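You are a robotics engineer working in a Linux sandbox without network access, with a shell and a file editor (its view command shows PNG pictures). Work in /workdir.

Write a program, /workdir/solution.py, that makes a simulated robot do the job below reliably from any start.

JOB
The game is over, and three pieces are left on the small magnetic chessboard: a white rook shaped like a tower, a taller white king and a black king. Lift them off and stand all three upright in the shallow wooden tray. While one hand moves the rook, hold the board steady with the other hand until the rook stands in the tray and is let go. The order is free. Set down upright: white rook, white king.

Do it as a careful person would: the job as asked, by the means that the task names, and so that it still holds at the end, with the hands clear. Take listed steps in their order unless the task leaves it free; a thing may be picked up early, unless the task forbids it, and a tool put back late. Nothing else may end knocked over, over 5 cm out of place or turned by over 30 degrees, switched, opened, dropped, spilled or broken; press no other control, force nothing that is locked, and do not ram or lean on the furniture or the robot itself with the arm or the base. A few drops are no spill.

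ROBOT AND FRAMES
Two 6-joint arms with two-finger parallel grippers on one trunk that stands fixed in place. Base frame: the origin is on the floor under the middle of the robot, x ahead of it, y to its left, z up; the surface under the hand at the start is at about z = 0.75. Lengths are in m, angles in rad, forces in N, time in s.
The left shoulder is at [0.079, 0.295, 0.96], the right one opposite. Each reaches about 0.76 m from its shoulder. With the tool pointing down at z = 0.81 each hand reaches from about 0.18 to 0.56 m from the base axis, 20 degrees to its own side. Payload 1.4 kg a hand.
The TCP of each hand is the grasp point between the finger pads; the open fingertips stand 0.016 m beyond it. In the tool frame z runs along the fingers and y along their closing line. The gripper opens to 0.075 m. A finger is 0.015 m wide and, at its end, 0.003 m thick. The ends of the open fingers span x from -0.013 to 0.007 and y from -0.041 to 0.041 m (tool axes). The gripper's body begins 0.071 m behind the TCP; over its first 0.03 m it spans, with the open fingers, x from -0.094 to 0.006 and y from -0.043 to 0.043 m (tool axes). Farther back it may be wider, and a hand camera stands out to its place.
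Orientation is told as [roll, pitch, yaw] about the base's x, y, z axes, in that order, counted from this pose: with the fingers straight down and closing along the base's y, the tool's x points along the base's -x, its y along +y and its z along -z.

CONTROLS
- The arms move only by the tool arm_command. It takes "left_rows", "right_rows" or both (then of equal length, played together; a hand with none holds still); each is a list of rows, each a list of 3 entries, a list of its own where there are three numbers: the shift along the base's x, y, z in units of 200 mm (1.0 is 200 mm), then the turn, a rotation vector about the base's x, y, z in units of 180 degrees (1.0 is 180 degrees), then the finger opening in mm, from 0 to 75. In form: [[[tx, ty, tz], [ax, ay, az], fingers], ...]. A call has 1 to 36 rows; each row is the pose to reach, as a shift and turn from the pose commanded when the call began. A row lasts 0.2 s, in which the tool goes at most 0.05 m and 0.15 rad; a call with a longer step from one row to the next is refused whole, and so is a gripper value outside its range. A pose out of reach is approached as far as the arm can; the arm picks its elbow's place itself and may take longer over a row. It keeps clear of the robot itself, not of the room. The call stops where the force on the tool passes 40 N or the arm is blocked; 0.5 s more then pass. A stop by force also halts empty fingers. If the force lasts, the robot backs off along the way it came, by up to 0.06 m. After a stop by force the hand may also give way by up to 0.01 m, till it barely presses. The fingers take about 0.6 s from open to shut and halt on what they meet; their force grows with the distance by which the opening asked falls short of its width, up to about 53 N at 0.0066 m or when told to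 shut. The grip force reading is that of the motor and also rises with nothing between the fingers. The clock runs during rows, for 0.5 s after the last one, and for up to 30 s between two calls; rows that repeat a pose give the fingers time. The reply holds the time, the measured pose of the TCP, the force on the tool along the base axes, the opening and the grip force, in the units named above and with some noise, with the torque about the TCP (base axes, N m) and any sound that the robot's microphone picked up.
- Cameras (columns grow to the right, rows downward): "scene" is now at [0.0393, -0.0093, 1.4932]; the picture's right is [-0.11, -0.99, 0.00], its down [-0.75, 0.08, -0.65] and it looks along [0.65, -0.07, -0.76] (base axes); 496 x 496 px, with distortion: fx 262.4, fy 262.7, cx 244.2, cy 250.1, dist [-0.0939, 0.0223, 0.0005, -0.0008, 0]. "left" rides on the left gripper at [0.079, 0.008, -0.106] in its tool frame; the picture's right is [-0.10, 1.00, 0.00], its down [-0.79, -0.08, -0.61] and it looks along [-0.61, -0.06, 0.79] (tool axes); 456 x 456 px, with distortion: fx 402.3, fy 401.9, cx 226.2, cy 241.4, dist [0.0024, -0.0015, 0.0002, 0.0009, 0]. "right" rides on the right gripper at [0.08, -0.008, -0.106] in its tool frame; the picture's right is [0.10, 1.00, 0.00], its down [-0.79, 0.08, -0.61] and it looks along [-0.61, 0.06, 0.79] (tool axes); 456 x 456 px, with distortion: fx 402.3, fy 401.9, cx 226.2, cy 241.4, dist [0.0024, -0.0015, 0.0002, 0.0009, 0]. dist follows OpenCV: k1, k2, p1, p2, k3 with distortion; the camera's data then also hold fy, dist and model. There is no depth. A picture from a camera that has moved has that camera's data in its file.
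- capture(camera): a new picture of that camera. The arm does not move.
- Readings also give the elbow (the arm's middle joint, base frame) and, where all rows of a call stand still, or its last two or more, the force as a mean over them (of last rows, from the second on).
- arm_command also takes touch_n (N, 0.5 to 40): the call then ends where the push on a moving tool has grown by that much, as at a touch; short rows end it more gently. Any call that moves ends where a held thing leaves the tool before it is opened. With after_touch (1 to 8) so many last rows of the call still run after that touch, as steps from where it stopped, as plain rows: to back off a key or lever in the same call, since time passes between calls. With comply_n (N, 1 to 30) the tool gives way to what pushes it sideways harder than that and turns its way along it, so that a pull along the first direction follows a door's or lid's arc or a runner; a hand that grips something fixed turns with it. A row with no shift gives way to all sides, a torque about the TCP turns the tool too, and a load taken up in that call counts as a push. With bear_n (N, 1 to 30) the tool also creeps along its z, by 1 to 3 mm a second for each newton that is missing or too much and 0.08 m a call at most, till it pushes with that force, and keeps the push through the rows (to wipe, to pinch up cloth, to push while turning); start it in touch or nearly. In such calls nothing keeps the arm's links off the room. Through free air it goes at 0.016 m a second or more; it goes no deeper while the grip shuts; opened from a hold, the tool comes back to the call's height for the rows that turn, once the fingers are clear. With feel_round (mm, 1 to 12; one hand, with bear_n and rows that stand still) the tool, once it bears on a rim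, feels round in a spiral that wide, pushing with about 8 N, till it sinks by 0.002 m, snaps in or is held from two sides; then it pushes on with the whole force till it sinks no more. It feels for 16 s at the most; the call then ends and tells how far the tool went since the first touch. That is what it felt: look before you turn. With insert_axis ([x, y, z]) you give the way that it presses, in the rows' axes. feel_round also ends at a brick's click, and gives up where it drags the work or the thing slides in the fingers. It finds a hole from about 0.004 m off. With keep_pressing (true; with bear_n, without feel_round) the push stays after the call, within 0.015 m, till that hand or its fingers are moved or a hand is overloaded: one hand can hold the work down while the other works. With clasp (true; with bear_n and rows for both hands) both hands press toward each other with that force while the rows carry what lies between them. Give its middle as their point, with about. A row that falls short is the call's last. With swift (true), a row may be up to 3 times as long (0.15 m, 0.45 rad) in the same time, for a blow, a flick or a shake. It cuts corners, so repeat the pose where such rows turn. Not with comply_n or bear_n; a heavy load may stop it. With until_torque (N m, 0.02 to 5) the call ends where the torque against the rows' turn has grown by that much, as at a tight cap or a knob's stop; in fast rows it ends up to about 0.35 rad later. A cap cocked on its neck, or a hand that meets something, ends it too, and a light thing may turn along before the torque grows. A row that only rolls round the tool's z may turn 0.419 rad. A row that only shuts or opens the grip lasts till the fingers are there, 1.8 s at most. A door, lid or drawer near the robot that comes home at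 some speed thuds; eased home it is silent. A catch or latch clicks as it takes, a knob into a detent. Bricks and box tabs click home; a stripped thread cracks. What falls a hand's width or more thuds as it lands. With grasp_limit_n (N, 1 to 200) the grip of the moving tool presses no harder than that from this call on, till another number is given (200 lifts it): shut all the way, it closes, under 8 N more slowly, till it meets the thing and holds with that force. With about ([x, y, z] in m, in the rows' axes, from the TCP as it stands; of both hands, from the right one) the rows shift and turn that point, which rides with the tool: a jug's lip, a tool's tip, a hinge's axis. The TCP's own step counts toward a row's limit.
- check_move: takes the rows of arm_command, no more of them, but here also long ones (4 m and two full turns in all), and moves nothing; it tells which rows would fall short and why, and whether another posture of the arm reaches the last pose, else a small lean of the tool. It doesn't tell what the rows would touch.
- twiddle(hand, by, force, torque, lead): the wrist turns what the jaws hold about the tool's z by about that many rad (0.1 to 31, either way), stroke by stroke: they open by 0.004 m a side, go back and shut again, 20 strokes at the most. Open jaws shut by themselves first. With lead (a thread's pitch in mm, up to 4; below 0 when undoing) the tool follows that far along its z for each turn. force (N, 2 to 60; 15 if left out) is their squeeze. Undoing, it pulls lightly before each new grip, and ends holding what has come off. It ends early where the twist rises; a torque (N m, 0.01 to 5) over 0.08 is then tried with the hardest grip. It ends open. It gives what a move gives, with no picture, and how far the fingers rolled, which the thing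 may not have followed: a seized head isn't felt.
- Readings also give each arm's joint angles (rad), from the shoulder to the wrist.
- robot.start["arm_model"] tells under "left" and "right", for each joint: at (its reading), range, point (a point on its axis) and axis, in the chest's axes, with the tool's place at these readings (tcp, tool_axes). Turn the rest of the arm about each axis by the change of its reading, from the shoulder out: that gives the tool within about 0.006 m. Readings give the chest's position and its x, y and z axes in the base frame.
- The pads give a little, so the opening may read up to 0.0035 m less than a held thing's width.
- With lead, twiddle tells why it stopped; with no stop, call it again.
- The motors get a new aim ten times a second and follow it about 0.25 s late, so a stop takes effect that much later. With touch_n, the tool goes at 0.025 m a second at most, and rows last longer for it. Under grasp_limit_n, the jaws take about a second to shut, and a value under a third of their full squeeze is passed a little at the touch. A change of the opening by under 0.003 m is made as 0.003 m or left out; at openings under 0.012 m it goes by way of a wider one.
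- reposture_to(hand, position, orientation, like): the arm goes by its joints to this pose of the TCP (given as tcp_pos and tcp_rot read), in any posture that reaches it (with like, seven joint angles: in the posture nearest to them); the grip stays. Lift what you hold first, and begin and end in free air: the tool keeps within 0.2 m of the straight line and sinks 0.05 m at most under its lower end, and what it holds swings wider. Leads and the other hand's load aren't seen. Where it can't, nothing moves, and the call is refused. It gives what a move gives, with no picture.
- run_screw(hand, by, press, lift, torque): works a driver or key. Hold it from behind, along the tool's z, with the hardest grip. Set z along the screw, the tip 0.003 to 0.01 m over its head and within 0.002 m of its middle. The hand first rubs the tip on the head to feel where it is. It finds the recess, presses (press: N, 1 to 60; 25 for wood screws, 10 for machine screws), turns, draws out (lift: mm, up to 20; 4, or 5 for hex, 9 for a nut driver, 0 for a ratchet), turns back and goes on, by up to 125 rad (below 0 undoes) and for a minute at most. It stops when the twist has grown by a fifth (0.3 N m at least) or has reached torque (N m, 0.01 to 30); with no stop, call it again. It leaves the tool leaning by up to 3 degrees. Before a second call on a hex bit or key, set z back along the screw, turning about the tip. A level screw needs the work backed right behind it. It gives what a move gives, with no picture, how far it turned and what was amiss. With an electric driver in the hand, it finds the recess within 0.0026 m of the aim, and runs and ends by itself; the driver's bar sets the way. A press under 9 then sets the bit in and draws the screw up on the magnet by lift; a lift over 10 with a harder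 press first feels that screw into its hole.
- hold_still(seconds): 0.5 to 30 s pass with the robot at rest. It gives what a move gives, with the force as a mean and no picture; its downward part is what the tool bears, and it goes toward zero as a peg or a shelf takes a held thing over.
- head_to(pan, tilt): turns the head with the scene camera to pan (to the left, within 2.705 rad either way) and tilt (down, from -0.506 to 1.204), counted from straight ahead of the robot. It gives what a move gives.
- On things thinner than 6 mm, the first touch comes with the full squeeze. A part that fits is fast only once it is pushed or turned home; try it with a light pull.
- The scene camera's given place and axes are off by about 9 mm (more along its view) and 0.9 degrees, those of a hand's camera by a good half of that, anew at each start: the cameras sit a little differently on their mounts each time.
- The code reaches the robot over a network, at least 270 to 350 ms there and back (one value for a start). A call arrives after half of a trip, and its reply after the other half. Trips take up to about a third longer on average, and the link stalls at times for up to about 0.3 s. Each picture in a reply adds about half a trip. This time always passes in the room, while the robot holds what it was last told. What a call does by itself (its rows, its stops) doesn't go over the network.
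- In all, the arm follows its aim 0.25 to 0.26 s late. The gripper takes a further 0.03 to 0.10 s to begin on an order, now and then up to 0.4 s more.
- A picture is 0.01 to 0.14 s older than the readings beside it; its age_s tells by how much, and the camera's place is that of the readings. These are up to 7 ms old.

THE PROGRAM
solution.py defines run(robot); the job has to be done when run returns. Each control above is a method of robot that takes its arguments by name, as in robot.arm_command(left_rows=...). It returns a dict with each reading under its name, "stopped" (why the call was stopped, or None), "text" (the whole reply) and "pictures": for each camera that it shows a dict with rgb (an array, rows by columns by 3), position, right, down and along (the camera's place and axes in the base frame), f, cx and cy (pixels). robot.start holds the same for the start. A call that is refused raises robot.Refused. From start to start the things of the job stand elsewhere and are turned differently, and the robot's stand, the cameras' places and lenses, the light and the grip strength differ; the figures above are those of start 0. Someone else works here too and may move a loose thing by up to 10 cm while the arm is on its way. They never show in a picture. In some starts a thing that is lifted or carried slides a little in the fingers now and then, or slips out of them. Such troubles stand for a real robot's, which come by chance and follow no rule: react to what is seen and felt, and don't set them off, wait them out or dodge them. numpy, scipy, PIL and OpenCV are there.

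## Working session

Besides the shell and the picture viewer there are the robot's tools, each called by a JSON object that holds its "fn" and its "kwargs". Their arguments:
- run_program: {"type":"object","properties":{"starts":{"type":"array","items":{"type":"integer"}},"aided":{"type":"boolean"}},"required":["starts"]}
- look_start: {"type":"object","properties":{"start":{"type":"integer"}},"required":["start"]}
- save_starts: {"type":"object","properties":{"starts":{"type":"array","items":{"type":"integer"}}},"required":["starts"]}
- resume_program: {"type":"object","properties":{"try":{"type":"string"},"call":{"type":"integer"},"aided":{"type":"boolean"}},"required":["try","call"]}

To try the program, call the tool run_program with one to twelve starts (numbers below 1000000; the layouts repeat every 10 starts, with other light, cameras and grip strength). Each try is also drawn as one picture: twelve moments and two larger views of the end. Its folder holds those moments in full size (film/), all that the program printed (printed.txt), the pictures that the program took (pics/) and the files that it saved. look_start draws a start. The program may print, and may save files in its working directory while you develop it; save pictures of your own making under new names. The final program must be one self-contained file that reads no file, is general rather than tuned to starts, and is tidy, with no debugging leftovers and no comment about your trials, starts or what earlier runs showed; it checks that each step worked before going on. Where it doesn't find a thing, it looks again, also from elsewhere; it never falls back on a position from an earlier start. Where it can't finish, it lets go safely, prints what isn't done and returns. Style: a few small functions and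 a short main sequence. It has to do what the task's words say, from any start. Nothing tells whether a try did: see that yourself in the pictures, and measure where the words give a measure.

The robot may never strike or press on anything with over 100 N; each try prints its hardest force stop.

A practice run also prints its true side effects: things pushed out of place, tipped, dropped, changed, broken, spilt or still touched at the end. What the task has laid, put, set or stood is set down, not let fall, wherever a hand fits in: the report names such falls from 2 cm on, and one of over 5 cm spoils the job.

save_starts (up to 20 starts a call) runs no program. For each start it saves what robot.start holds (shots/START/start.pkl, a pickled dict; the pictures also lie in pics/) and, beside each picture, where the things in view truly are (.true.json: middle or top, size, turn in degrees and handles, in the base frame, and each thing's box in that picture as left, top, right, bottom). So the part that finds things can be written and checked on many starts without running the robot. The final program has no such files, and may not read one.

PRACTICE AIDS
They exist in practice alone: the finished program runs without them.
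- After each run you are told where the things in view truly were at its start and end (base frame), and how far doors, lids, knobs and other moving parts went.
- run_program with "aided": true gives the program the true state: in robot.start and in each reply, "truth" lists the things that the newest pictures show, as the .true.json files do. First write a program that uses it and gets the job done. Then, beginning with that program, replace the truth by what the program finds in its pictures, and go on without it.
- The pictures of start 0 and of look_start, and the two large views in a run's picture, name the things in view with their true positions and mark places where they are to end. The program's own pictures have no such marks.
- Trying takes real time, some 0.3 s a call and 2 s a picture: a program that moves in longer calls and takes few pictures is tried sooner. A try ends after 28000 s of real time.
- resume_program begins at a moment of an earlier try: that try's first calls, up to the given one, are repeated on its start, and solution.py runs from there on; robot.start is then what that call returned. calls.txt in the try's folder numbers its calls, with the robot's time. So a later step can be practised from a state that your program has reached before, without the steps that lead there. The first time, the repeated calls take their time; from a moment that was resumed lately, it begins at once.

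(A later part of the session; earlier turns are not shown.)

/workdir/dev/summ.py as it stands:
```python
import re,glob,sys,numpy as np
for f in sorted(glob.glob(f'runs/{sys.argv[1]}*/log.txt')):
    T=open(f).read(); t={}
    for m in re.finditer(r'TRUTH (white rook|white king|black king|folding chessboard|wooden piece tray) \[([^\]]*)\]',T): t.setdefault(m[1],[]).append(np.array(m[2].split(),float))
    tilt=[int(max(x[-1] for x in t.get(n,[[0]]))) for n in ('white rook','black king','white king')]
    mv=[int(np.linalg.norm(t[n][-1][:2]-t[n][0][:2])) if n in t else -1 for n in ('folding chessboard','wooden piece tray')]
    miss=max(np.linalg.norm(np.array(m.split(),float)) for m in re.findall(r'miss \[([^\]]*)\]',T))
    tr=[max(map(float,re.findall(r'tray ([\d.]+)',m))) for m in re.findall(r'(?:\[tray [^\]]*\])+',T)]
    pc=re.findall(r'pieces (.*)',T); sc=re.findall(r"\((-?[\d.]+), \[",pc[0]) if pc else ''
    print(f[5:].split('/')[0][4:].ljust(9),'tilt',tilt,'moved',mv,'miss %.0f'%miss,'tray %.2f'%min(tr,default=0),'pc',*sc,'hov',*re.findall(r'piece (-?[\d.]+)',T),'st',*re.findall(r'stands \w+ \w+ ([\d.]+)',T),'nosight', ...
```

{"fn": "run_program", "kwargs": {"starts": [46,50,51,52,53,54,55,56,57,58,59,60]}}

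```text
start 46: the program ran to its end; ended at 230 s after 101 calls; force stops 0; side effects: none; picture: runs/020_start46/film.png
truly, at the start (base frame, m): white rook middle [0.546, 0.046, 0.77], turned -98.0 degrees; folding chessboard middle [0.566, 0.1, 0.755], turned -90.0 degrees; piece tray top [0.349, -0.046, 0.754], turned -162.0 degrees; black king middle [0.592, 0.046, 0.773], turned -90.0 degrees; white king middle [0.592, 0.077, 0.773], turned -90.0 degrees; wooden piece tray middle [0.349, -0.046, 0.757], turned -162.0 degrees; clock start and pause key middle [0.465, -0.302, 0.767], slid to -0.0 (shut 0.0, open 0.002); clock lever middle [0.508, -0.32, 0.8], turned to 3.5 degrees (shut -4.0, open 4.0); clock plus one minute key middle [0.465, -0.326, 0.767], slid to -0.0 (shut 0.0, open 0.002); chess clock middle [0.495, -0.32, 0.773], turned -90.0 degrees; clock reset key middle [0.465, -0.35, 0.767], slid to -0.0 (shut 0.0, open 0.002); white serial lead middle [0.587, -0.178, 0.755]; beige serial lead middle [0.658, -0.134, 0.754]; grey serial plug middle [0.656, -0.098, 0.766], turned -47.0 degrees; far chessboard half middle [0.635, 0.1, 0.758], turned to -0.0 degrees (shut 180.0, open 0.0); yellow gender changer middle [0.687, -0.07, 0.766], turned -47.0 degrees
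truly, at the end (base frame, m): white rook middle [0.374, -0.04, 0.763], turned -97.0 degrees; folding chessboard middle [0.568, 0.098, 0.755], turned -91.0 degrees; piece tray top [0.349, -0.046, 0.754], turned -161.0 degrees; black king middle [0.346, -0.042, 0.766], turned -133.0 degrees; white king middle [0.317, -0.051, 0.766], turned -122.0 degrees; clock start and pause key middle [0.465, -0.302, 0.767], slid to -0.0 (shut 0.0, open 0.002); clock plus one minute key middle [0.465, -0.326, 0.767], slid to -0.0 (shut 0.0, open 0.002); clock reset key middle [0.465, -0.35, 0.767], slid to -0.0 (shut 0.0, open 0.002); clock lever middle [0.508, -0.32, 0.8], turned to 3.5 degrees (shut -4.0, open 4.0); chess clock middle [0.495, -0.32, 0.773], turned -90.0 degrees; wooden piece tray middle [0.349, -0.046, 0.757], turned -161.0 degrees; white serial lead middle [0.587, -0.178, 0.755]; carton lid middle [0.649, 0.424, 0.833], turned to -0.0 degrees (shut 0.0, open 150.0); tester ping key middle [0.647, -0.284, 0.777], slid to -0.0 (shut 0.0, open 0.002); kitchen scale middle [0.555, -0.52, 0.759], turned -90.0 degrees; serial link tester middle [0.662, -0.299, 0.763], turned -90.0 degrees
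truly, parts that move: clock start and pause key slides from 0 (shut) to 2 (open) mm: -0 at the start, -0 to -0 on the way, -0 at the end; clock lever turns from -4 (shut) to 4 (open) degrees: 3.5 at the start, 3.5 to 3.5 on the way, 3.5 at the end; clock plus one minute key slides from 0 (shut) to 2 (open) mm: -0 at the start, -0 to -0 on the way, -0 at the end; clock reset key slides from 0 (shut) to 2 (open) mm: -0 at the start, -0 to -0 on the way, -0 at the end; far chessboard half turns from 180 (shut) to 0 (open) degrees: -0 at the start, -0 to -0 on the way, 0 at the end; carton lid turns from 0 (shut) to 150 (open) degrees: -0 at the start, -0 to -0 on the way, -0 at the end; tester ping key slides from 0 (shut) to 2 (open) mm: -0 at the start, -0 to -0 on the way, -0 at the end; tester clear key slides from 0 (shut) to 2 (open) mm: -0 at the start, -0 to -0 on the way, -0 at the end
All three pieces stand in the tray.

start 50: the program ran to its end; ended at 223 s after 101 calls; force stops 0; side effects: none; picture: runs/020_start50/film.png
truly, at the start (base frame, m): white rook middle [0.546, 0.046, 0.77], turned -98.0 degrees; folding chessboard middle [0.566, 0.1, 0.755], turned -90.0 degrees; piece tray top [0.436, -0.004, 0.754], turned 105.0 degrees; wooden piece tray middle [0.436, -0.004, 0.757], turned 105.0 degrees; clock start and pause key middle [0.465, -0.302, 0.767], slid to -0.0 (shut 0.0, open 0.002); clock plus one minute key middle [0.465, -0.326, 0.767], slid to -0.0 (shut 0.0, open 0.002); clock lever middle [0.508, -0.32, 0.8], turned to 3.5 degrees (shut -4.0, open 4.0); chess clock middle [0.495, -0.32, 0.773], turned -90.0 degrees; white serial lead middle [0.587, -0.178, 0.755]; far chessboard half middle [0.635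, 0.1, 0.758], turned to -0.0 degrees (shut 180.0, open 0.0); carton lid middle [0.649, 0.424, 0.833], turned to -0.0 degrees (shut 0.0, open 150.0); white carton middle [0.649, 0.43, 0.791], turned -90.0 degrees; beige serial lead middle [0.658, -0.134, 0.754]; grey serial plug middle [0.656, -0.098, 0.766], turned -47.0 degrees; yellow gender changer middle [0.687, -0.07, 0.766], turned -47.0 degrees; thin wire offcut middle [0.69, 0.014, 0.75]
truly, at the end (base frame, m): white rook middle [0.428, 0.021, 0.763], turned -96.0 degrees; folding chessboard middle [0.57, 0.099, 0.755], turned -91.0 degrees; piece tray top [0.436, -0.004, 0.754], turned 105.0 degrees; black king middle [0.435, -0.004, 0.766], turned -107.0 degrees; white king middle [0.442, -0.031, 0.766], turned -110.0 degrees; clock start and pause key middle [0.465, -0.302, 0.767], slid to -0.0 (shut 0.0, open 0.002); clock plus one minute key middle [0.465, -0.326, 0.767], slid to -0.0 (shut 0.0, open 0.002); clock lever middle [0.508, -0.32, 0.8], turned to 3.5 degrees (shut -4.0, open 4.0); clock reset key middle [0.465, -0.35, 0.767], slid to -0.0 (shut 0.0, open 0.002); chess clock middle [0.495, -0.32, 0.773], turned -90.0 degrees; white serial lead middle [0.587, -0.178, 0.755]; carton lid middle [0.649, 0.424, 0.833], turned to -0.0 degrees (shut 0.0, open 150.0); tester ping key middle [0.647, -0.284, 0.777], slid to -0.0 (shut 0.0, open 0.002); wooden piece tray middle [0.436, -0.004, 0.757], turned 105.0 degrees; kitchen scale middle [0.555, -0.52, 0.759], turned -90.0 degrees; serial link tester middle [0.662, -0.299, 0.763], turned -90.0 degrees
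truly, parts that move: clock start and pause key slides from 0 (shut) to 2 (open) mm: -0 at the start, -0 to -0 on the way, -0 at the end; clock plus one minute key slides from 0 (shut) to 2 (open) mm: -0 at the start, -0 to -0 on the way, -0 at the end; clock lever turns from -4 (shut) to 4 (open) degrees: 3.5 at the start, 3.5 to 3.5 on the way, 3.5 at the end; far chessboard half turns from 180 (shut) to 0 (open) degrees: -0 at the start, -0 to -0 on the way, -0 at the end; carton lid turns from 0 (shut) to 150 (open) degrees: -0 at the start, -0 to -0 on the way, -0 at the end; clock reset key slides from 0 (shut) to 2 (open) mm: -0 at the start, -0 to -0 on the way, -0 at the end; tester ping key slides from 0 (shut) to 2 (open) mm: -0 at the start, -0 to -0 on the way, -0 at the end; tester clear key slides from 0 (shut) to 2 (open) mm: -0 at the start, -0 to -0 on the way, -0 at the end
All three pieces stand in the tray.

start 51: the program ran to its end; ended at 251 s after 107 calls; force stops 0; side effects: none; picture: runs/020_start51/film.png
truly, at the start (base frame, m): white rook middle [0.646, 0.096, 0.77], turned -98.0 degrees; folding chessboard middle [0.666, 0.15, 0.755], turned -90.0 degrees; piece tray top [0.478, -0.063, 0.754], turned -158.0 degrees; black king middle [0.692, 0.096, 0.773], turned -90.0 degrees; white king middle [0.692, 0.127, 0.773], turned -90.0 degrees; wooden piece tray middle [0.478, -0.063, 0.757], turned -158.0 degrees; far chessboard half middle [0.735, 0.15, 0.758], turned to -0.0 degrees (shut 180.0, open 0.0)
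truly, at the end (base frame, m): white rook middle [0.511, -0.05, 0.763], turned -103.0 degrees; folding chessboard middle [0.67, 0.15, 0.755], turned -90.0 degrees; piece tray top [0.478, -0.063, 0.754], turned -158.0 degrees; black king middle [0.477, -0.059, 0.766], turned -110.0 degrees; white king middle [0.449, -0.072, 0.766], turned -117.0 degrees; clock reset key middle [0.565, -0.3, 0.767], slid to -0.0 (shut 0.0, open 0.002); clock plus one minute key middle [0.565, -0.276, 0.767], slid to -0.0 (shut 0.0, open 0.002); clock start and pause key middle [0.565, -0.252, 0.767], slid to -0.0 (shut 0.0, open 0.002); clock lever middle [0.608, -0.27, 0.8], turned to 3.5 degrees (shut -4.0, open 4.0); chess clock middle [0.595, -0.27, 0.773], turned -90.0 degrees; wooden piece tray middle [0.478, -0.063, 0.757], turned -158.0 degrees; kitchen scale tare button middle [0.569, -0.525, 0.769], slid to -0.0 (shut 0.0, open 0.002); white jack plug middle [0.665, -0.214, 0.754], turned 9.0 degrees; kitchen scale middle [0.655, -0.47, 0.759], turned -90.0 degrees
truly, parts that move: far chessboard half turns from 180 (shut) to 0 (open) degrees: -0 at the start, -0 to -0 on the way, -0 at the end; clock lever turns from -4 (shut) to 4 (open) degrees: 3.5 at the start, 3.5 to 3.5 on the way, 3.5 at the end; clock reset key slides from 0 (shut) to 2 (open) mm: -0 at the start, -0 to -0 on the way, -0 at the end; clock plus one minute key slides from 0 (shut) to 2 (open) mm: -0 at the start, -0 to -0 on the way, -0 at the end; clock start and pause key slides from 0 (shut) to 2 (open) mm: -0 at the start, -0 to -0 on the way, -0 at the end; carton lid turns from 0 (shut) to 150 (open) degrees: -0 at the start, -0 to -0 on the way, -0 at the end; tester ping key slides from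 0 (shut) to 2 (open) mm: -0 at the start, -0 to -0 on the way, -0 at the end; kitchen scale tare button slides from 0 (shut) to 2 (open) mm: -0 at the start, -0 to -0 on the way, -0 at the end
All three pieces stand in the tray.

start 52: the program ran to its end; ended at 241 s after 108 calls; force stops 0; side effects: none; picture: runs/020_start52/film.png
truly, at the start (base frame, m): white rook middle [0.596, -0.004, 0.77], turned -98.0 degrees; folding chessboard middle [0.616, 0.05, 0.755], turned -90.0 degrees; piece tray top [0.49, 0.021, 0.754], turned -36.0 degrees; black king middle [0.642, -0.004, 0.773], turned -90.0 degrees; white king middle [0.642, 0.027, 0.773], turned -90.0 degrees; wooden piece tray middle [0.49, 0.021, 0.757], turned -36.0 degrees; clock start and pause key middle [0.515, -0.352, 0.767], slid to -0.0 (shut 0.0, open 0.002); clock lever middle [0.558, -0.37, 0.8], turned to 3.5 degrees (shut -4.0, open 4.0); chess clock middle [0.545, -0.37, 0.773], turned -90.0 degrees; white serial lead middle [0.637, -0.228, 0.755]
truly, at the end (base frame, m): white rook middle [0.515, 0.006, 0.763], turned -91.0 degrees; folding chessboard middle [0.621, 0.047, 0.755], turned -91.0 degrees; piece tray top [0.49, 0.021, 0.754], turned -36.0 degrees; black king middle [0.491, 0.022, 0.766], turned -80.0 degrees; white king middle [0.466, 0.039, 0.766], turned -96.0 degrees; clock plus one minute key middle [0.515, -0.376, 0.767], slid to -0.0 (shut 0.0, open 0.002); clock reset key middle [0.515, -0.4, 0.767], slid to -0.0 (shut 0.0, open 0.002); clock lever middle [0.558, -0.37, 0.8], turned to 3.5 degrees (shut -4.0, open 4.0); chess clock middle [0.545, -0.37, 0.773], turned -90.0 degrees; white jack plug middle [0.615, -0.314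, 0.754], turned 9.0 degrees; white serial lead middle [0.637, -0.228, 0.755]; wooden piece tray middle [0.49, 0.021, 0.757], turned -36.0 degrees; carton lid middle [0.699, 0.374, 0.833], turned to -0.0 degrees (shut 0.0, open 150.0); mug middle [0.56, 0.61, 0.797], turned 110.0 degrees; kitchen scale tare button middle [0.519, -0.625, 0.769], slid to -0.0 (shut 0.0, open 0.002); white carton middle [0.699, 0.38, 0.791], turned -90.0 degrees
truly, parts that move: clock start and pause key slides from 0 (shut) to 2 (open) mm: -0 at the start, -0 to -0 on the way, -0 at the end; clock lever turns from -4 (shut) to 4 (open) degrees: 3.5 at the start, 3.5 to 3.5 on the way, 3.5 at the end; carton lid turns from 0 (shut) to 150 (open) degrees: -0 at the start, -0 to -0 on the way, -0 at the end; kitchen scale tare button slides from 0 (shut) to 2 (open) mm: -0 at the start, -0 to -0 on the way, -0 at the end; far chessboard half turns from 180 (shut) to 0 (open) degrees: -0 at the start, -0 to -0 on the way, -0 at the end; clock plus one minute key slides from 0 (shut) to 2 (open) mm: -0 at the start, -0 to -0 on the way, -0 at the end; clock reset key slides from 0 (shut) to 2 (open) mm: -0 at the start, -0 to -0 on the way, -0 at the end; tester ping key slides from 0 (shut) to 2 (open) mm: -0 at the start, -0 to -0 on the way, -0 at the end
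All three pieces stand in the tray.

start 53: the program ran to its end; ended at 247 s after 103 calls; force stops 0; side effects: none; picture: runs/020_start53/film.png
truly, at the start (base frame, m): white rook middle [0.646, -0.004, 0.77], turned -98.0 degrees; folding chessboard middle [0.666, 0.05, 0.755], turned -90.0 degrees; piece tray top [0.513, 0.01, 0.754], turned -131.0 degrees; black king middle [0.692, -0.004, 0.773], turned -90.0 degrees; white king middle [0.692, 0.027, 0.773], turned -90.0 degrees; wooden piece tray middle [0.513, 0.01, 0.757], turned -131.0 degrees; clock lever middle [0.608, -0.37, 0.8], turned to 3.5 degrees (shut -4.0, open 4.0); chess clock middle [0.595, -0.37, 0.773], turned -90.0 degrees; white serial lead middle [0.687, -0.228, 0.755]; grey serial plug middle [0.756, -0.148, 0.766], turned -47.0 degrees; beige serial lead middle [0.758, -0.184, 0.754]
truly, at the end (base frame, m): white rook middle [0.53, 0.032, 0.763], turned -92.0 degrees; folding chessboard middle [0.673, 0.045, 0.755], turned -91.0 degrees; piece tray top [0.513, 0.01, 0.754], turned -130.0 degrees; black king middle [0.517, 0.014, 0.766], turned -80.0 degrees; white king middle [0.493, -0.008, 0.766], turned -101.0 degrees; clock start and pause key middle [0.565, -0.352, 0.767], slid to -0.0 (shut 0.0, open 0.002); clock plus one minute key middle [0.565, -0.376, 0.767], slid to -0.0 (shut 0.0, open 0.002); clock reset key middle [0.565, -0.4, 0.767], slid to -0.0 (shut 0.0, open 0.002); clock lever middle [0.608, -0.37, 0.8], turned to 3.5 degrees (shut -4.0, open 4.0); chess clock middle [0.595, -0.37, 0.773], turned -90.0 degrees; wooden piece tray middle [0.513, 0.01, 0.757], turned -130.0 degrees; white serial lead middle [0.687, -0.228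, 0.755]
truly, parts that move: clock lever turns from -4 (shut) to 4 (open) degrees: 3.5 at the start, 3.5 to 3.5 on the way, 3.5 at the end; far chessboard half turns from 180 (shut) to 0 (open) degrees: -0 at the start, -0 to -0 on the way, -0 at the end; clock start and pause key slides from 0 (shut) to 2 (open) mm: -0 at the start, -0 to -0 on the way, -0 at the end; clock plus one minute key slides from 0 (shut) to 2 (open) mm: -0 at the start, -0 to -0 on the way, -0 at the end; clock reset key slides from 0 (shut) to 2 (open) mm: -0 at the start, -0 to -0 on the way, -0 at the end; carton lid turns from 0 (shut) to 150 (open) degrees: -0 at the start, -0 to -0 on the way, -0 at the end
All three pieces stand in the tray.

start 54: the program ran to its end; ended at 230 s after 99 calls; force stops 0; side effects: none; picture: runs/020_start54/film.png
truly, at the start (base frame, m): white rook middle [0.496, -0.004, 0.77], turned -98.0 degrees; folding chessboard middle [0.516, 0.05, 0.755], turned -90.0 degrees; piece tray top [0.423, -0.241, 0.754], turned -13.0 degrees; black king middle [0.542, -0.004, 0.773], turned -90.0 degrees; white king middle [0.542, 0.027, 0.773], turned -90.0 degrees; wooden piece tray middle [0.423, -0.241, 0.757], turned -13.0 degrees; white serial lead middle [0.537, -0.228, 0.755]; clock lever middle [0.458, -0.37, 0.8], turned to 3.5 degrees (shut -4.0, open 4.0); chess clock middle [0.445, -0.37, 0.773], turned -90.0 degrees; white jack plug middle [0.515, -0.314, 0.754], turned 9.0 degrees; grey serial plug middle [0.606, -0.148, 0.766], turned -47.0 degrees; beige serial lead middle [0.608, -0.184, 0.754]; yellow gender changer middle [0.637, -0.12, 0.766], turned -47.0 degrees; far chessboard half middle [0.585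, 0.05, 0.758], turned to -0.0 degrees (shut 180.0, open 0.0); thin wire offcut middle [0.64, -0.036, 0.75]; round power plug middle [0.679, -0.054, 0.814], turned -90.0 degrees
truly, at the end (base frame, m): white rook middle [0.448, -0.248, 0.763], turned -121.0 degrees; folding chessboard middle [0.518, 0.05, 0.755], turned -91.0 degrees; piece tray top [0.423, -0.241, 0.754], turned -13.0 degrees; black king middle [0.419, -0.241, 0.766], turned -111.0 degrees; white king middle [0.39, -0.236, 0.766], turned -112.0 degrees; clock start and pause key middle [0.415, -0.352, 0.767], slid to -0.0 (shut 0.0, open 0.002); clock lever middle [0.458, -0.37, 0.8], turned to 3.5 degrees (shut -4.0, open 4.0); clock plus one minute key middle [0.415, -0.376, 0.767], slid to -0.0 (shut 0.0, open 0.002); clock reset key middle [0.415, -0.4, 0.767], slid to -0.0 (shut 0.0, open 0.002); wooden piece tray middle [0.423, -0.241, 0.757], turned -13.0 degrees; chess clock middle [0.445, -0.37, 0.773], turned -90.0 degrees; white jack plug middle [0.515, -0.314, 0.754], turned 9.0 degrees; white serial lead middle [0.537, -0.228, 0.755]; carton lid middle [0.599, 0.374, 0.833], turned to -0.0 degrees (shut 0.0, open 150.0); tester ping key middle [0.597, -0.334, 0.777], slid to -0.0 (shut 0.0, open 0.002); tester clear key middle [0.597, -0.376, 0.777], slid to -0.0 (shut 0.0, open 0.002)
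truly, parts that move: clock lever turns from -4 (shut) to 4 (open) degrees: 3.5 at the start, 3.5 to 3.5 on the way, 3.5 at the end; far chessboard half turns from 180 (shut) to 0 (open) degrees: -0 at the start, -0 to -0 on the way, -0 at the end; carton lid turns from 0 (shut) to 150 (open) degrees: -0 at the start, -0 to -0 on the way, -0 at the end; tester clear key slides from 0 (shut) to 2 (open) mm: -0 at the start, -0 to -0 on the way, -0 at the end; clock start and pause key slides from 0 (shut) to 2 (open) mm: -0 at the start, -0 to -0 on the way, -0 at the end; clock plus one minute key slides from 0 (shut) to 2 (open) mm: -0 at the start, -0 to -0 on the way, -0 at the end; clock reset key slides from 0 (shut) to 2 (open) mm: -0 at the start, -0 to -0 on the way, -0 at the end; tester ping key slides from 0 (shut) to 2 (open) mm: -0 at the start, -0 to -0 on the way, -0 at the end
All three pieces stand in the tray.

start 55: the program ran to its end; ended at 248 s after 102 calls; force stops 0; side effects: none; picture: runs/020_start55/film.png
truly, at the start (base frame, m): white rook middle [0.496, -0.004, 0.77], turned -98.0 degrees; folding chessboard middle [0.516, 0.05, 0.755], turned -90.0 degrees; piece tray top [0.337, -0.188, 0.754], turned -70.0 degrees; black king middle [0.542, -0.004, 0.773], turned -90.0 degrees; white king middle [0.542, 0.027, 0.773], turned -90.0 degrees; wooden piece tray middle [0.337, -0.188, 0.757], turned -70.0 degrees; clock start and pause key middle [0.415, -0.352, 0.767], slid to -0.0 (shut 0.0, open 0.002); clock lever middle [0.458, -0.37, 0.8], turned to 3.5 degrees (shut -4.0, open 4.0); clock plus one minute key middle [0.415, -0.376, 0.767], slid to -0.0 (shut 0.0, open 0.002); chess clock middle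 [0.445, -0.37, 0.773], turned -90.0 degrees; clock reset key middle [0.415, -0.4, 0.767], slid to -0.0 (shut 0.0, open 0.002); white jack plug middle [0.515, -0.314, 0.754], turned 9.0 degrees; white serial lead middle [0.537, -0.228, 0.755]; far chessboard half middle [0.585, 0.05, 0.758], turned to -0.0 degrees (shut 180.0, open 0.0); tester ping key middle [0.597, -0.334, 0.777], slid to -0.0 (shut 0.0, open 0.002); beige serial lead middle [0.608, -0.184, 0.754]
truly, at the end (base frame, m): white rook middle [0.349, -0.214, 0.763], turned -115.0 degrees; folding chessboard middle [0.516, 0.052, 0.755], turned -91.0 degrees; piece tray top [0.337, -0.188, 0.754], turned -70.0 degrees; black king middle [0.339, -0.187, 0.766], turned -98.0 degrees; white king middle [0.327, -0.161, 0.766], turned -96.0 degrees; clock start and pause key middle [0.415, -0.352, 0.767], slid to -0.0 (shut 0.0, open 0.002); clock lever middle [0.458, -0.37, 0.8], turned to 3.5 degrees (shut -4.0, open 4.0); clock plus one minute key middle [0.415, -0.376, 0.767], slid to -0.0 (shut 0.0, open 0.002); wooden piece tray middle [0.337, -0.188, 0.757], turned -70.0 degrees; clock reset key middle [0.415, -0.4, 0.767], slid to -0.0 (shut 0.0, open 0.002); chess clock middle [0.445, -0.37, 0.773], turned -90.0 degrees; white jack plug middle [0.515, -0.314, 0.754], turned 9.0 degrees; white serial lead middle [0.537, -0.228, 0.755]; carton lid middle [0.599, 0.374, 0.833], turned to -0.0 degrees (shut 0.0, open 150.0); tester ping key middle [0.597, -0.334, 0.777], slid to -0.0 (shut 0.0, open 0.002); tester clear key middle [0.597, -0.376, 0.777], slid to -0.0 (shut 0.0, open 0.002)
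truly, parts that move: clock start and pause key slides from 0 (shut) to 2 (open) mm: -0 at the start, -0 to -0 on the way, -0 at the end; clock lever turns from -4 (shut) to 4 (open) degrees: 3.5 at the start, 3.5 to 3.5 on the way, 3.5 at the end; clock plus one minute key slides from 0 (shut) to 2 (open) mm: -0 at the start, -0 to -0 on the way, -0 at the end; clock reset key slides from 0 (shut) to 2 (open) mm: -0 at the start, -0 to -0 on the way, -0 at the end; far chessboard half turns from 180 (shut) to 0 (open) degrees: -0 at the start, -0 to -0 on the way, -0 at the end; tester ping key slides from 0 (shut) to 2 (open) mm: -0 at the start, -0 to -0 on the way, -0 at the end; carton lid turns from 0 (shut) to 150 (open) degrees: -0 at the start, -0 to -0 on the way, -0 at the end; tester clear key slides from 0 (shut) to 2 (open) mm: -0 at the start, -0 to -0 on the way, -0 at the end
All three pieces stand in the tray.

start 56: the program ran to its end; ended at 229 s after 100 calls; force stops 0; side effects: none; picture: runs/020_start56/film.png
truly, at the start (base frame, m): folding chessboard middle [0.566, 0.1, 0.755], turned -90.0 degrees; piece tray top [0.349, -0.046, 0.754], turned -162.0 degrees; white king middle [0.592, 0.077, 0.773], turned -90.0 degrees; wooden piece tray middle [0.349, -0.046, 0.757], turned -162.0 degrees; clock start and pause key middle [0.465, -0.302, 0.767], slid to -0.0 (shut 0.0, open 0.002); clock lever middle [0.508, -0.32, 0.8], turned to 3.5 degrees (shut -4.0, open 4.0); chess clock middle [0.495, -0.32, 0.773], turned -90.0 degrees; white serial lead middle [0.587, -0.178, 0.755]; far chessboard half middle [0.635, 0.1, 0.758], turned to -0.0 degrees (shut 180.0, open 0.0); beige serial lead middle [0.658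, -0.134, 0.754]; grey serial plug middle [0.656, -0.098, 0.766], turned -47.0 degrees; carton lid middle [0.648, 0.424, 0.833], turned to -0.0 degrees (shut 0.0, open 150.0); yellow gender changer middle [0.687, -0.07, 0.766], turned -47.0 degrees; white carton middle [0.648, 0.431, 0.791], turned -90.0 degrees; thin wire offcut middle [0.69, 0.014, 0.75]; serial link tester middle [0.662, -0.299, 0.763], turned -90.0 degrees
truly, at the end (base frame, m): white rook middle [0.372, -0.042, 0.763], turned -99.0 degrees; folding chessboard middle [0.57, 0.102, 0.755], turned -91.0 degrees; piece tray top [0.349, -0.046, 0.754], turned -161.0 degrees; black king middle [0.353, -0.048, 0.766], turned -85.0 degrees; white king middle [0.319, -0.055, 0.766], turned -123.0 degrees; clock start and pause key middle [0.465, -0.302, 0.767], slid to -0.0 (shut 0.0, open 0.002); clock lever middle [0.508, -0.32, 0.8], turned to 3.5 degrees (shut -4.0, open 4.0); clock reset key middle [0.465, -0.35, 0.767], slid to -0.0 (shut 0.0, open 0.002); chess clock middle [0.495, -0.32, 0.773], turned -90.0 degrees; wooden piece tray middle [0.349, -0.046, 0.757], turned -161.0 degrees; white jack plug middle [0.565, -0.264, 0.754], turned 9.0 degrees; white serial lead middle [0.587, -0.178, 0.755]; kitchen scale tare button middle [0.469, -0.575, 0.769], slid to -0.0 (shut 0.0, open 0.002); carton lid middle [0.648, 0.424, 0.833], turned to -0.0 degrees (shut 0.0, open 150.0); tester ping key middle [0.647, -0.284, 0.777], slid to -0.0 (shut 0.0, open 0.002); kitchen scale middle [0.555, -0.52, 0.759], turned -90.0 degrees
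truly, parts that move: clock start and pause key slides from 0 (shut) to 2 (open) mm: -0 at the start, -0 to -0 on the way, -0 at the end; clock lever turns from -4 (shut) to 4 (open) degrees: 3.5 at the start, 3.5 to 3.5 on the way, 3.5 at the end; far chessboard half turns from 180 (shut) to 0 (open) degrees: -0 at the start, -0 to -0 on the way, -0 at the end; carton lid turns from 0 (shut) to 150 (open) degrees: -0 at the start, -0 to -0 on the way, -0 at the end; clock plus one minute key slides from 0 (shut) to 2 (open) mm: -0 at the start, -0 to -0 on the way, -0 at the end; clock reset key slides from 0 (shut) to 2 (open) mm: -0 at the start, -0 to -0 on the way, -0 at the end; tester ping key slides from 0 (shut) to 2 (open) mm: -0 at the start, -0 to -0 on the way, -0 at the end; tester clear key slides from 0 (shut) to 2 (open) mm: -0 at the start, -0 to -0 on the way, -0 at the end
All three pieces stand in the tray.

start 57: the program ran to its end; ended at 243 s after 105 calls; force stops 0; side effects: none; picture: runs/020_start57/film.png
truly, at the start (base frame, m): white rook middle [0.496, 0.096, 0.77], turned -98.0 degrees; folding chessboard middle [0.516, 0.15, 0.755], turned -90.0 degrees; piece tray top [0.326, -0.02, 0.754], turned -95.0 degrees; black king middle [0.542, 0.096, 0.773], turned -90.0 degrees; white king middle [0.542, 0.127, 0.773], turned -90.0 degrees; wooden piece tray middle [0.326, -0.02, 0.757], turned -95.0 degrees; clock start and pause key middle [0.415, -0.252, 0.767], slid to -0.0 (shut 0.0, open 0.002); clock lever middle [0.458, -0.27, 0.8], turned to 3.5 degrees (shut -4.0, open 4.0); clock plus one minute key middle [0.415, -0.276, 0.767], slid to -0.0 (shut 0.0, open 0.002); chess clock middle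 [0.445, -0.27, 0.773], turned -90.0 degrees; white serial lead middle [0.537, -0.128, 0.755]; far chessboard half middle [0.585, 0.15, 0.758], turned to -0.0 degrees (shut 180.0, open 0.0); beige serial lead middle [0.608, -0.084, 0.754]; grey serial plug middle [0.606, -0.048, 0.766], turned -47.0 degrees; yellow gender changer middle [0.637, -0.02, 0.766], turned -47.0 degrees; serial link tester middle [0.612, -0.249, 0.763], turned -90.0 degrees
truly, at the end (base frame, m): white rook middle [0.329, 0.009, 0.763], turned -91.0 degrees; folding chessboard middle [0.517, 0.148, 0.755], turned -91.0 degrees; piece tray top [0.326, -0.02, 0.754], turned -95.0 degrees; black king middle [0.325, -0.018, 0.766], turned -113.0 degrees; white king middle [0.324, -0.047, 0.766], turned -123.0 degrees; clock lever middle [0.458, -0.27, 0.8], turned to 3.5 degrees (shut -4.0, open 4.0); clock reset key middle [0.415, -0.3, 0.767], slid to -0.0 (shut 0.0, open 0.002); clock plus one minute key middle [0.415, -0.276, 0.767], slid to -0.0 (shut 0.0, open 0.002); clock start and pause key middle [0.415, -0.252, 0.767], slid to -0.0 (shut 0.0, open 0.002); chess clock middle [0.445, -0.27, 0.773], turned -90.0 degrees; kitchen scale middle [0.505, -0.47, 0.759], turned -90.0 degrees; tester clear key middle [0.597, -0.276, 0.777], slid to -0.0 (shut 0.0, open 0.002); wooden piece tray middle [0.326, -0.02, 0.757], turned -95.0 degrees; white serial lead middle [0.537, -0.128, 0.755]; carton lid middle [0.598, 0.474, 0.833], turned to -0.0 degrees (shut 0.0, open 150.0); serial link tester middle [0.612, -0.249, 0.763], turned -90.0 degrees
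truly, parts that move: clock start and pause key slides from 0 (shut) to 2 (open) mm: -0 at the start, -0 to -0 on the way, -0 at the end; clock lever turns from -4 (shut) to 4 (open) degrees: 3.5 at the start, 3.5 to 3.5 on the way, 3.5 at the end; clock plus one minute key slides from 0 (shut) to 2 (open) mm: -0 at the start, -0 to -0 on the way, -0 at the end; far chessboard half turns from 180 (shut) to 0 (open) degrees: -0 at the start, -0 to -0 on the way, -0 at the end; carton lid turns from 0 (shut) to 150 (open) degrees: -0 at the start, -0 to -0 on the way, -0 at the end; clock reset key slides from 0 (shut) to 2 (open) mm: -0 at the start, -0 to -0 on the way, -0 at the end; tester clear key slides from 0 (shut) to 2 (open) mm: -0 at the start, -0 to -0 on the way, -0 at the end; tester ping key slides from 0 (shut) to 2 (open) mm: -0 at the start, -0 to -0 on the way, -0 at the end
All three pieces stand in the tray.

start 58: the program ran to its end; ended at 232 s after 103 calls; force stops 0; side effects: none; picture: runs/020_start58/film.png
truly, at the start (base frame, m): folding chessboard middle [0.516, 0.1, 0.755], turned -90.0 degrees; piece tray top [0.343, -0.052, 0.754], turned -71.0 degrees; wooden piece tray middle [0.343, -0.052, 0.757], turned -71.0 degrees; clock start and pause key middle [0.415, -0.302, 0.767], slid to -0.0 (shut 0.0, open 0.002); clock lever middle [0.458, -0.32, 0.8], turned to 3.5 degrees (shut -4.0, open 4.0); chess clock middle [0.445, -0.32, 0.773], turned -90.0 degrees; white serial lead middle [0.537, -0.178, 0.755]; far chessboard half middle [0.585, 0.1, 0.758], turned to -0.0 degrees (shut 180.0, open 0.0); carton lid middle [0.599, 0.424, 0.833], turned to -0.0 degrees (shut 0.0, open 150.0); beige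 serial lead middle [0.608, -0.134, 0.754]; grey serial plug middle [0.606, -0.098, 0.766], turned -47.0 degrees; yellow gender changer middle [0.637, -0.07, 0.766], turned -47.0 degrees; white carton middle [0.599, 0.43, 0.791], turned -90.0 degrees; thin wire offcut middle [0.64, 0.014, 0.75]; serial link tester middle [0.612, -0.299, 0.763], turned -90.0 degrees; round power plug middle [0.679, -0.004, 0.814], turned -90.0 degrees
truly, at the end (base frame, m): white rook middle [0.331, -0.026, 0.763], turned -90.0 degrees; folding chessboard middle [0.518, 0.097, 0.755], turned -90.0 degrees; piece tray top [0.343, -0.052, 0.754], turned -71.0 degrees; black king middle [0.344, -0.053, 0.766], turned -84.0 degrees; white king middle [0.354, -0.079, 0.766], turned -119.0 degrees; clock lever middle [0.458, -0.32, 0.8], turned to 3.5 degrees (shut -4.0, open 4.0); clock start and pause key middle [0.415, -0.302, 0.767], slid to -0.0 (shut 0.0, open 0.002); clock plus one minute key middle [0.415, -0.326, 0.767], slid to -0.0 (shut 0.0, open 0.002); clock reset key middle [0.415, -0.35, 0.767], slid to -0.0 (shut 0.0, open 0.002); chess clock middle [0.445, -0.32, 0.773], turned -90.0 degrees; white jack plug middle [0.515, -0.264, 0.754], turned 9.0 degrees; wooden piece tray middle [0.343, -0.052, 0.757], turned -71.0 degrees; white serial lead middle [0.537, -0.178, 0.755]; carton lid middle [0.599, 0.424, 0.833], turned to -0.0 degrees (shut 0.0, open 150.0); tester ping key middle [0.597, -0.284, 0.777], slid to -0.0 (shut 0.0, open 0.002); kitchen scale middle [0.505, -0.52, 0.759], turned -90.0 degrees
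truly, parts that move: clock start and pause key slides from 0 (shut) to 2 (open) mm: -0 at the start, -0 to -0 on the way, -0 at the end; clock lever turns from -4 (shut) to 4 (open) degrees: 3.5 at the start, 3.5 to 3.5 on the way, 3.5 at the end; far chessboard half turns from 180 (shut) to 0 (open) degrees: -0 at the start, -0 to -0 on the way, -0 at the end; carton lid turns from 0 (shut) to 150 (open) degrees: -0 at the start, -0 to -0 on the way, -0 at the end; clock plus one minute key slides from 0 (shut) to 2 (open) mm: -0 at the start, -0 to -0 on the way, -0 at the end; clock reset key slides from 0 (shut) to 2 (open) mm: -0 at the start, -0 to -0 on the way, -0 at the end; tester ping key slides from 0 (shut) to 2 (open) mm: -0 at the start, -0 to -0 on the way, -0 at the end; tester clear key slides from 0 (shut) to 2 (open) mm: -0 at the start, -0 to -0 on the way, -0 at the end
All three pieces stand in the tray.

start 59: the program ran to its end; ended at 235 s after 100 calls; force stops 0; side effects: none; picture: runs/020_start59/film.png
truly, at the start (base frame, m): white rook middle [0.596, -0.004, 0.77], turned -98.0 degrees; folding chessboard middle [0.616, 0.05, 0.755], turned -90.0 degrees; piece tray top [0.442, -0.038, 0.754], turned 128.0 degrees; black king middle [0.642, -0.004, 0.773], turned -90.0 degrees; white king middle [0.642, 0.027, 0.773], turned -90.0 degrees; wooden piece tray middle [0.442, -0.038, 0.757], turned 128.0 degrees; clock lever middle [0.558, -0.37, 0.8], turned to 3.5 degrees (shut -4.0, open 4.0); chess clock middle [0.545, -0.37, 0.773], turned -90.0 degrees; white serial lead middle [0.637, -0.228, 0.755]; far chessboard half middle [0.685, 0.05, 0.758], turned to -0.0 degrees (shut 180.0, open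 0.0)
truly, at the end (base frame, m): white rook middle [0.459, -0.06, 0.763], turned -97.0 degrees; folding chessboard middle [0.62, 0.048, 0.755], turned -91.0 degrees; piece tray top [0.442, -0.038, 0.754], turned 128.0 degrees; black king middle [0.441, -0.038, 0.766], turned -84.0 degrees; white king middle [0.422, -0.012, 0.766], turned -109.0 degrees; clock start and pause key middle [0.515, -0.352, 0.767], slid to -0.0 (shut 0.0, open 0.002); clock plus one minute key middle [0.515, -0.376, 0.767], slid to -0.0 (shut 0.0, open 0.002); clock reset key middle [0.515, -0.4, 0.767], slid to -0.0 (shut 0.0, open 0.002); clock lever middle [0.558, -0.37, 0.8], turned to 3.5 degrees (shut -4.0, open 4.0); chess clock middle [0.545, -0.37, 0.773], turned -90.0 degrees; wooden piece tray middle [0.442, -0.038, 0.757], turned 128.0 degrees; white serial lead middle [0.637, -0.228, 0.755]; carton lid middle [0.699, 0.374, 0.833], turned to -0.0 degrees (shut 0.0, open 150.0); mug middle [0.56, 0.61, 0.797], turned 110.0 degrees; kitchen scale tare button middle [0.519, -0.625, 0.769], slid to -0.0 (shut 0.0, open 0.002)
truly, parts that move: clock lever turns from -4 (shut) to 4 (open) degrees: 3.5 at the start, 3.5 to 3.5 on the way, 3.5 at the end; far chessboard half turns from 180 (shut) to 0 (open) degrees: -0 at the start, -0 to -0 on the way, -0 at the end; carton lid turns from 0 (shut) to 150 (open) degrees: -0 at the start, -0 to -0 on the way, -0 at the end; clock start and pause key slides from 0 (shut) to 2 (open) mm: -0 at the start, -0 to -0 on the way, -0 at the end; clock plus one minute key slides from 0 (shut) to 2 (open) mm: -0 at the start, -0 to -0 on the way, -0 at the end; tester ping key slides from 0 (shut) to 2 (open) mm: -0 at the start, -0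 to -0 on the way, -0 at the end; tester clear key slides from 0 (shut) to 2 (open) mm: -0 at the start, -0 to -0 on the way, -0 at the end; clock reset key slides from 0 (shut) to 2 (open) mm: -0 at the start, -0 to -0 on the way, -0 at the end
All three pieces stand in the tray.

start 60: the program ran to its end; ended at 239 s after 103 calls; force stops 0; side effects: none; picture: runs/020_start60/film.png
truly, at the start (base frame, m): folding chessboard middle [0.566, 0.1, 0.755], turned -90.0 degrees; piece tray top [0.436, -0.004, 0.754], turned 105.0 degrees; white king middle [0.592, 0.077, 0.773], turned -90.0 degrees; wooden piece tray middle [0.436, -0.004, 0.757], turned 105.0 degrees; clock start and pause key middle [0.465, -0.302, 0.767], slid to -0.0 (shut 0.0, open 0.002); clock lever middle [0.508, -0.32, 0.8], turned to 3.5 degrees (shut -4.0, open 4.0); clock plus one minute key middle [0.465, -0.326, 0.767], slid to -0.0 (shut 0.0, open 0.002); chess clock middle [0.495, -0.32, 0.773], turned -90.0 degrees; white serial lead middle [0.587, -0.178, 0.755]; far chessboard half middle [0.635, 0.1, 0.758], turned to -0.0 degrees (shut 180.0, open 0.0); carton lid middle [0.649, 0.424, 0.833], turned to -0.0 degrees (shut 0.0, open 150.0); beige serial lead middle [0.658, -0.134, 0.754]; grey serial plug middle [0.656, -0.098, 0.766], turned -47.0 degrees; white carton middle [0.649, 0.43, 0.791], turned -90.0 degrees; yellow gender changer middle [0.687, -0.07, 0.766], turned -47.0 degrees; serial link tester middle [0.662, -0.299, 0.763], turned -90.0 degrees
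truly, at the end (base frame, m): white rook middle [0.432, 0.023, 0.763], turned -96.0 degrees; folding chessboard middle [0.57, 0.1, 0.755], turned -91.0 degrees; piece tray top [0.436, -0.004, 0.754], turned 105.0 degrees; black king middle [0.439, -0.006, 0.766], turned -107.0 degrees; white king middle [0.439, -0.025, 0.766], turned -109.0 degrees; clock start and pause key middle [0.465, -0.302, 0.767], slid to -0.0 (shut 0.0, open 0.002); clock plus one minute key middle [0.465, -0.326, 0.767], slid to -0.0 (shut 0.0, open 0.002); clock lever middle [0.508, -0.32, 0.8], turned to 3.5 degrees (shut -4.0, open 4.0); clock reset key middle [0.465, -0.35, 0.767], slid to -0.0 (shut 0.0, open 0.002); chess clock middle [0.495, -0.32, 0.773], turned -90.0 degrees; white serial lead middle [0.587, -0.178, 0.755]; kitchen scale tare button middle [0.469, -0.575, 0.769], slid to -0.0 (shut 0.0, open 0.002); carton lid middle [0.649, 0.424, 0.833], turned to -0.0 degrees (shut 0.0, open 150.0); tester ping key middle [0.647, -0.284, 0.777], slid to -0.0 (shut 0.0, open 0.002); wooden piece tray middle [0.436, -0.004, 0.757], turned 105.0 degrees; kitchen scale middle [0.555, -0.52, 0.759], turned -90.0 degrees
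truly, parts that move: clock start and pause key slides from 0 (shut) to 2 (open) mm: -0 at the start, -0 to -0 on the way, -0 at the end; clock lever turns from -4 (shut) to 4 (open) degrees: 3.5 at the start, 3.5 to 3.5 on the way, 3.5 at the end; clock plus one minute key slides from 0 (shut) to 2 (open) mm: -0 at the start, -0 to -0 on the way, -0 at the end; far chessboard half turns from 180 (shut) to 0 (open) degrees: -0 at the start, -0 to -0 on the way, 0 at the end; carton lid turns from 0 (shut) to 150 (open) degrees: -0 at the start, -0 to -0 on the way, -0 at the end; kitchen scale tare button slides from 0 (shut) to 2 (open) mm: -0 at the start, -0 to -0 on the way, -0 at the end; clock reset key slides from 0 (shut) to 2 (open) mm: -0 at the start, -0 to -0 on the way, -0 at the end; tester ping key slides from 0 (shut) to 2 (open) mm: -0 at the start, -0 to -0 on the way, -0 at the end
All three pieces stand in the tray.
```

```bash
cd /workdir && python dev/summ.py 020; grep -h "^scene" runs/020_*/log.txt | awk '{print $2,$3}' | sort | uniq -c | awk '{printf "%s:%s(%s) ",$2,$3,$1}'; echo; grep -h "tip on board" runs/020_*/log.txt | head -30
```

```text
start46   tilt [0, 0, 0] moved [-1, -1] miss 4 tray 0.73 pc 0.98 0.25 0.99 hov 1.03 0.31 1.11 st 0.81 0.96 0.86 0.95 1.0 0.86 nosight 0 npress 5
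start50   tilt [0, 0, 0] moved [-1, -1] miss 6 tray 0.75 pc 0.52 0.18 0.52 hov 0.45 0.29 0.88 st 0.58 1.0 0.89 0.9 1.0 0.75 nosight 0 npress 4
start51   tilt [0, 0, 0] moved [-1, -1] miss 12 tray 0.79 pc 0.87 0.22 1.01 hov 0.47 0.39 1.06 st 0.8 1.0 0.84 0.71 1.0 0.85 nosight 0 npress 7
start52   tilt [0, 0, 0] moved [-1, -1] miss 5 tray 0.76 pc 0.75 0.3 0.92 hov 0.81 0.24 1.11 st 0.82 0.96 0.79 0.55 0.97 0.87 nosight 0 npress 6
start53   tilt [0, 0, 0] moved [-1, -1] miss 5 tray 0.73 pc 0.83 0.29 0.93 hov 1.07 0.27 0.82 st 0.93 0.97 0.84 0.64 1.0 0.77 nosight 0 npress 5
start54   tilt [0, 0, 0] moved [-1, -1] miss 5 tray 0.72 pc 1.1 0.27 0.45 hov 1.08 0.1 1.12 st 0.94 1.0 0.82 0.74 1.0 0.85 nosight 0 npress 4
start55   tilt [0, 0, 0] moved [-1, -1] miss 5 tray 0.66 pc 0.93 0.23 0.6 hov 0.7 0.09 0.8 st 0.63 0.99 0.59 0.28 1.0 0.91 0.63 nosight 0 npress 4
start56   tilt [0, 0, 0] moved [-1, -1] miss 6 tray 0.75 pc 0.68 0.23 0.82 hov 0.94 0.35 1.03 st 0.63 0.96 0.84 0.86 1.0 0.81 nosight 0 npress 4
start57   tilt [0, 0, 0] moved [-1, -1] miss 5 tray 0.71 pc 1.04 0.22 0.6 hov 1.04 0.26 1.11 st 0.89 1.0 0.86 0.86 1.0 0.81 nosight 0 npress 4
start58   tilt [0, 0, 0] moved [-1, -1] miss 7 tray 0.65 pc 0.95 0.19 0.59 hov 0.65 -0.04 1.11 st 0.63 0.97 0.81 0.86 0.97 0.81 nosight 0 npress 4
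start59   tilt [0, 0, 0] moved [-1, -1] miss 5 tray 0.77 pc 0.89 0.3 1.01 hov 1.06 0.28 1.02 st 0.82 1.0 0.75 0.74 1.0 0.79 nosight 0 npress 4
start60   tilt [0, 0, 0] moved [-1, -1] miss 6 tray 0.73 pc 0.7 0.22 0.53 hov 0.33 0.29 1.05 st 0.64 0.98 0.82 0.91 1.0 0.74 nosight 0 npress 5
board:0.83(1) board:0.88(1) board:0.89(4) board:0.9(2) board:0.91(3) board:0.92(3) board:0.93(2) tray:0.56(1) tray:0.58(1) tray:0.6(2) tray:0.72(1) tray:0.77(1) tray:0.82(1) tray:0.84(1) tray:0.87(1) tray:0.88(1) tray:0.91(1) tray:0.93(1) tray:0.94(1) tray:0.95(2) tray:0.96(1) 
   tip on board [-41.5  55.1   0.8] [-2.3  0.5  8.7]
   tip on board [-41.2  54.8   0.7] [-2.2  0.6  7.3]
   tip on board [-38.8  53.2   0.4] [-1.4  0.5  9.2]
   tip on board [-38.6  53.4   0.1] [-1.   0.7  7.8]
   tip on board [-39.1  52.6   0.9] [0.9 0.7 9.1]
   tip on board [-37.7  52.6   0.8] [-0.4 -0.6  8.1]
   tip on board [-41.7  55.1   0.9] [-4.  -0.1  7.9]
   tip on board [-41.4  55.6   1.1] [-3.5  0.8  8.8]
   tip on board [-41.5  56.1   1.7] [0.  0.5 7.9]
   tip on board [-41.1  55.9   1.4] [-0.5  0.5  8.3]
   tip on board [-38.4  54.1   0.6] [0.2 1.  7.3]
   tip on board [-38.5  54.5   0.6] [-0.4  1.2  7.5]
   tip on board [-41.4  53.    1.2] [ 0.7 -0.1  8. ]
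   tip on board [-41.4  53.4   1.1] [-1.7  0.   7.9]
   tip on board [-42.1  55.8   0.6] [-2.2  1.5  9.1]
   tip on board [-43.2  53.8   0.7] [-2.5  0.2  8.5]
   tip on board [-39.5  55.4   0.4] [-1.8  0.5  8.6]
   tip on board [-39.1  55.3   0.7] [-1.9  0.1  7.5]
   tip on board [-41.   53.8   0.7] [-1.3  0.5  9.4]
   tip on board [-40.7  53.9   0.9] [-1.8  0.2  7.8]
   tip on board [-40.4  52.1  -0.1] [ 2.4 -1.2  9.1]
   tip on board [-39.6  51.3   0. ] [0.1 0.6 7.2]
   tip on board [-40.6  54.    1.6] [-1.7 -0.2  8.7]
   tip on board [-40.8  53.8   1.4] [-4.1  0.1  8.1]
```

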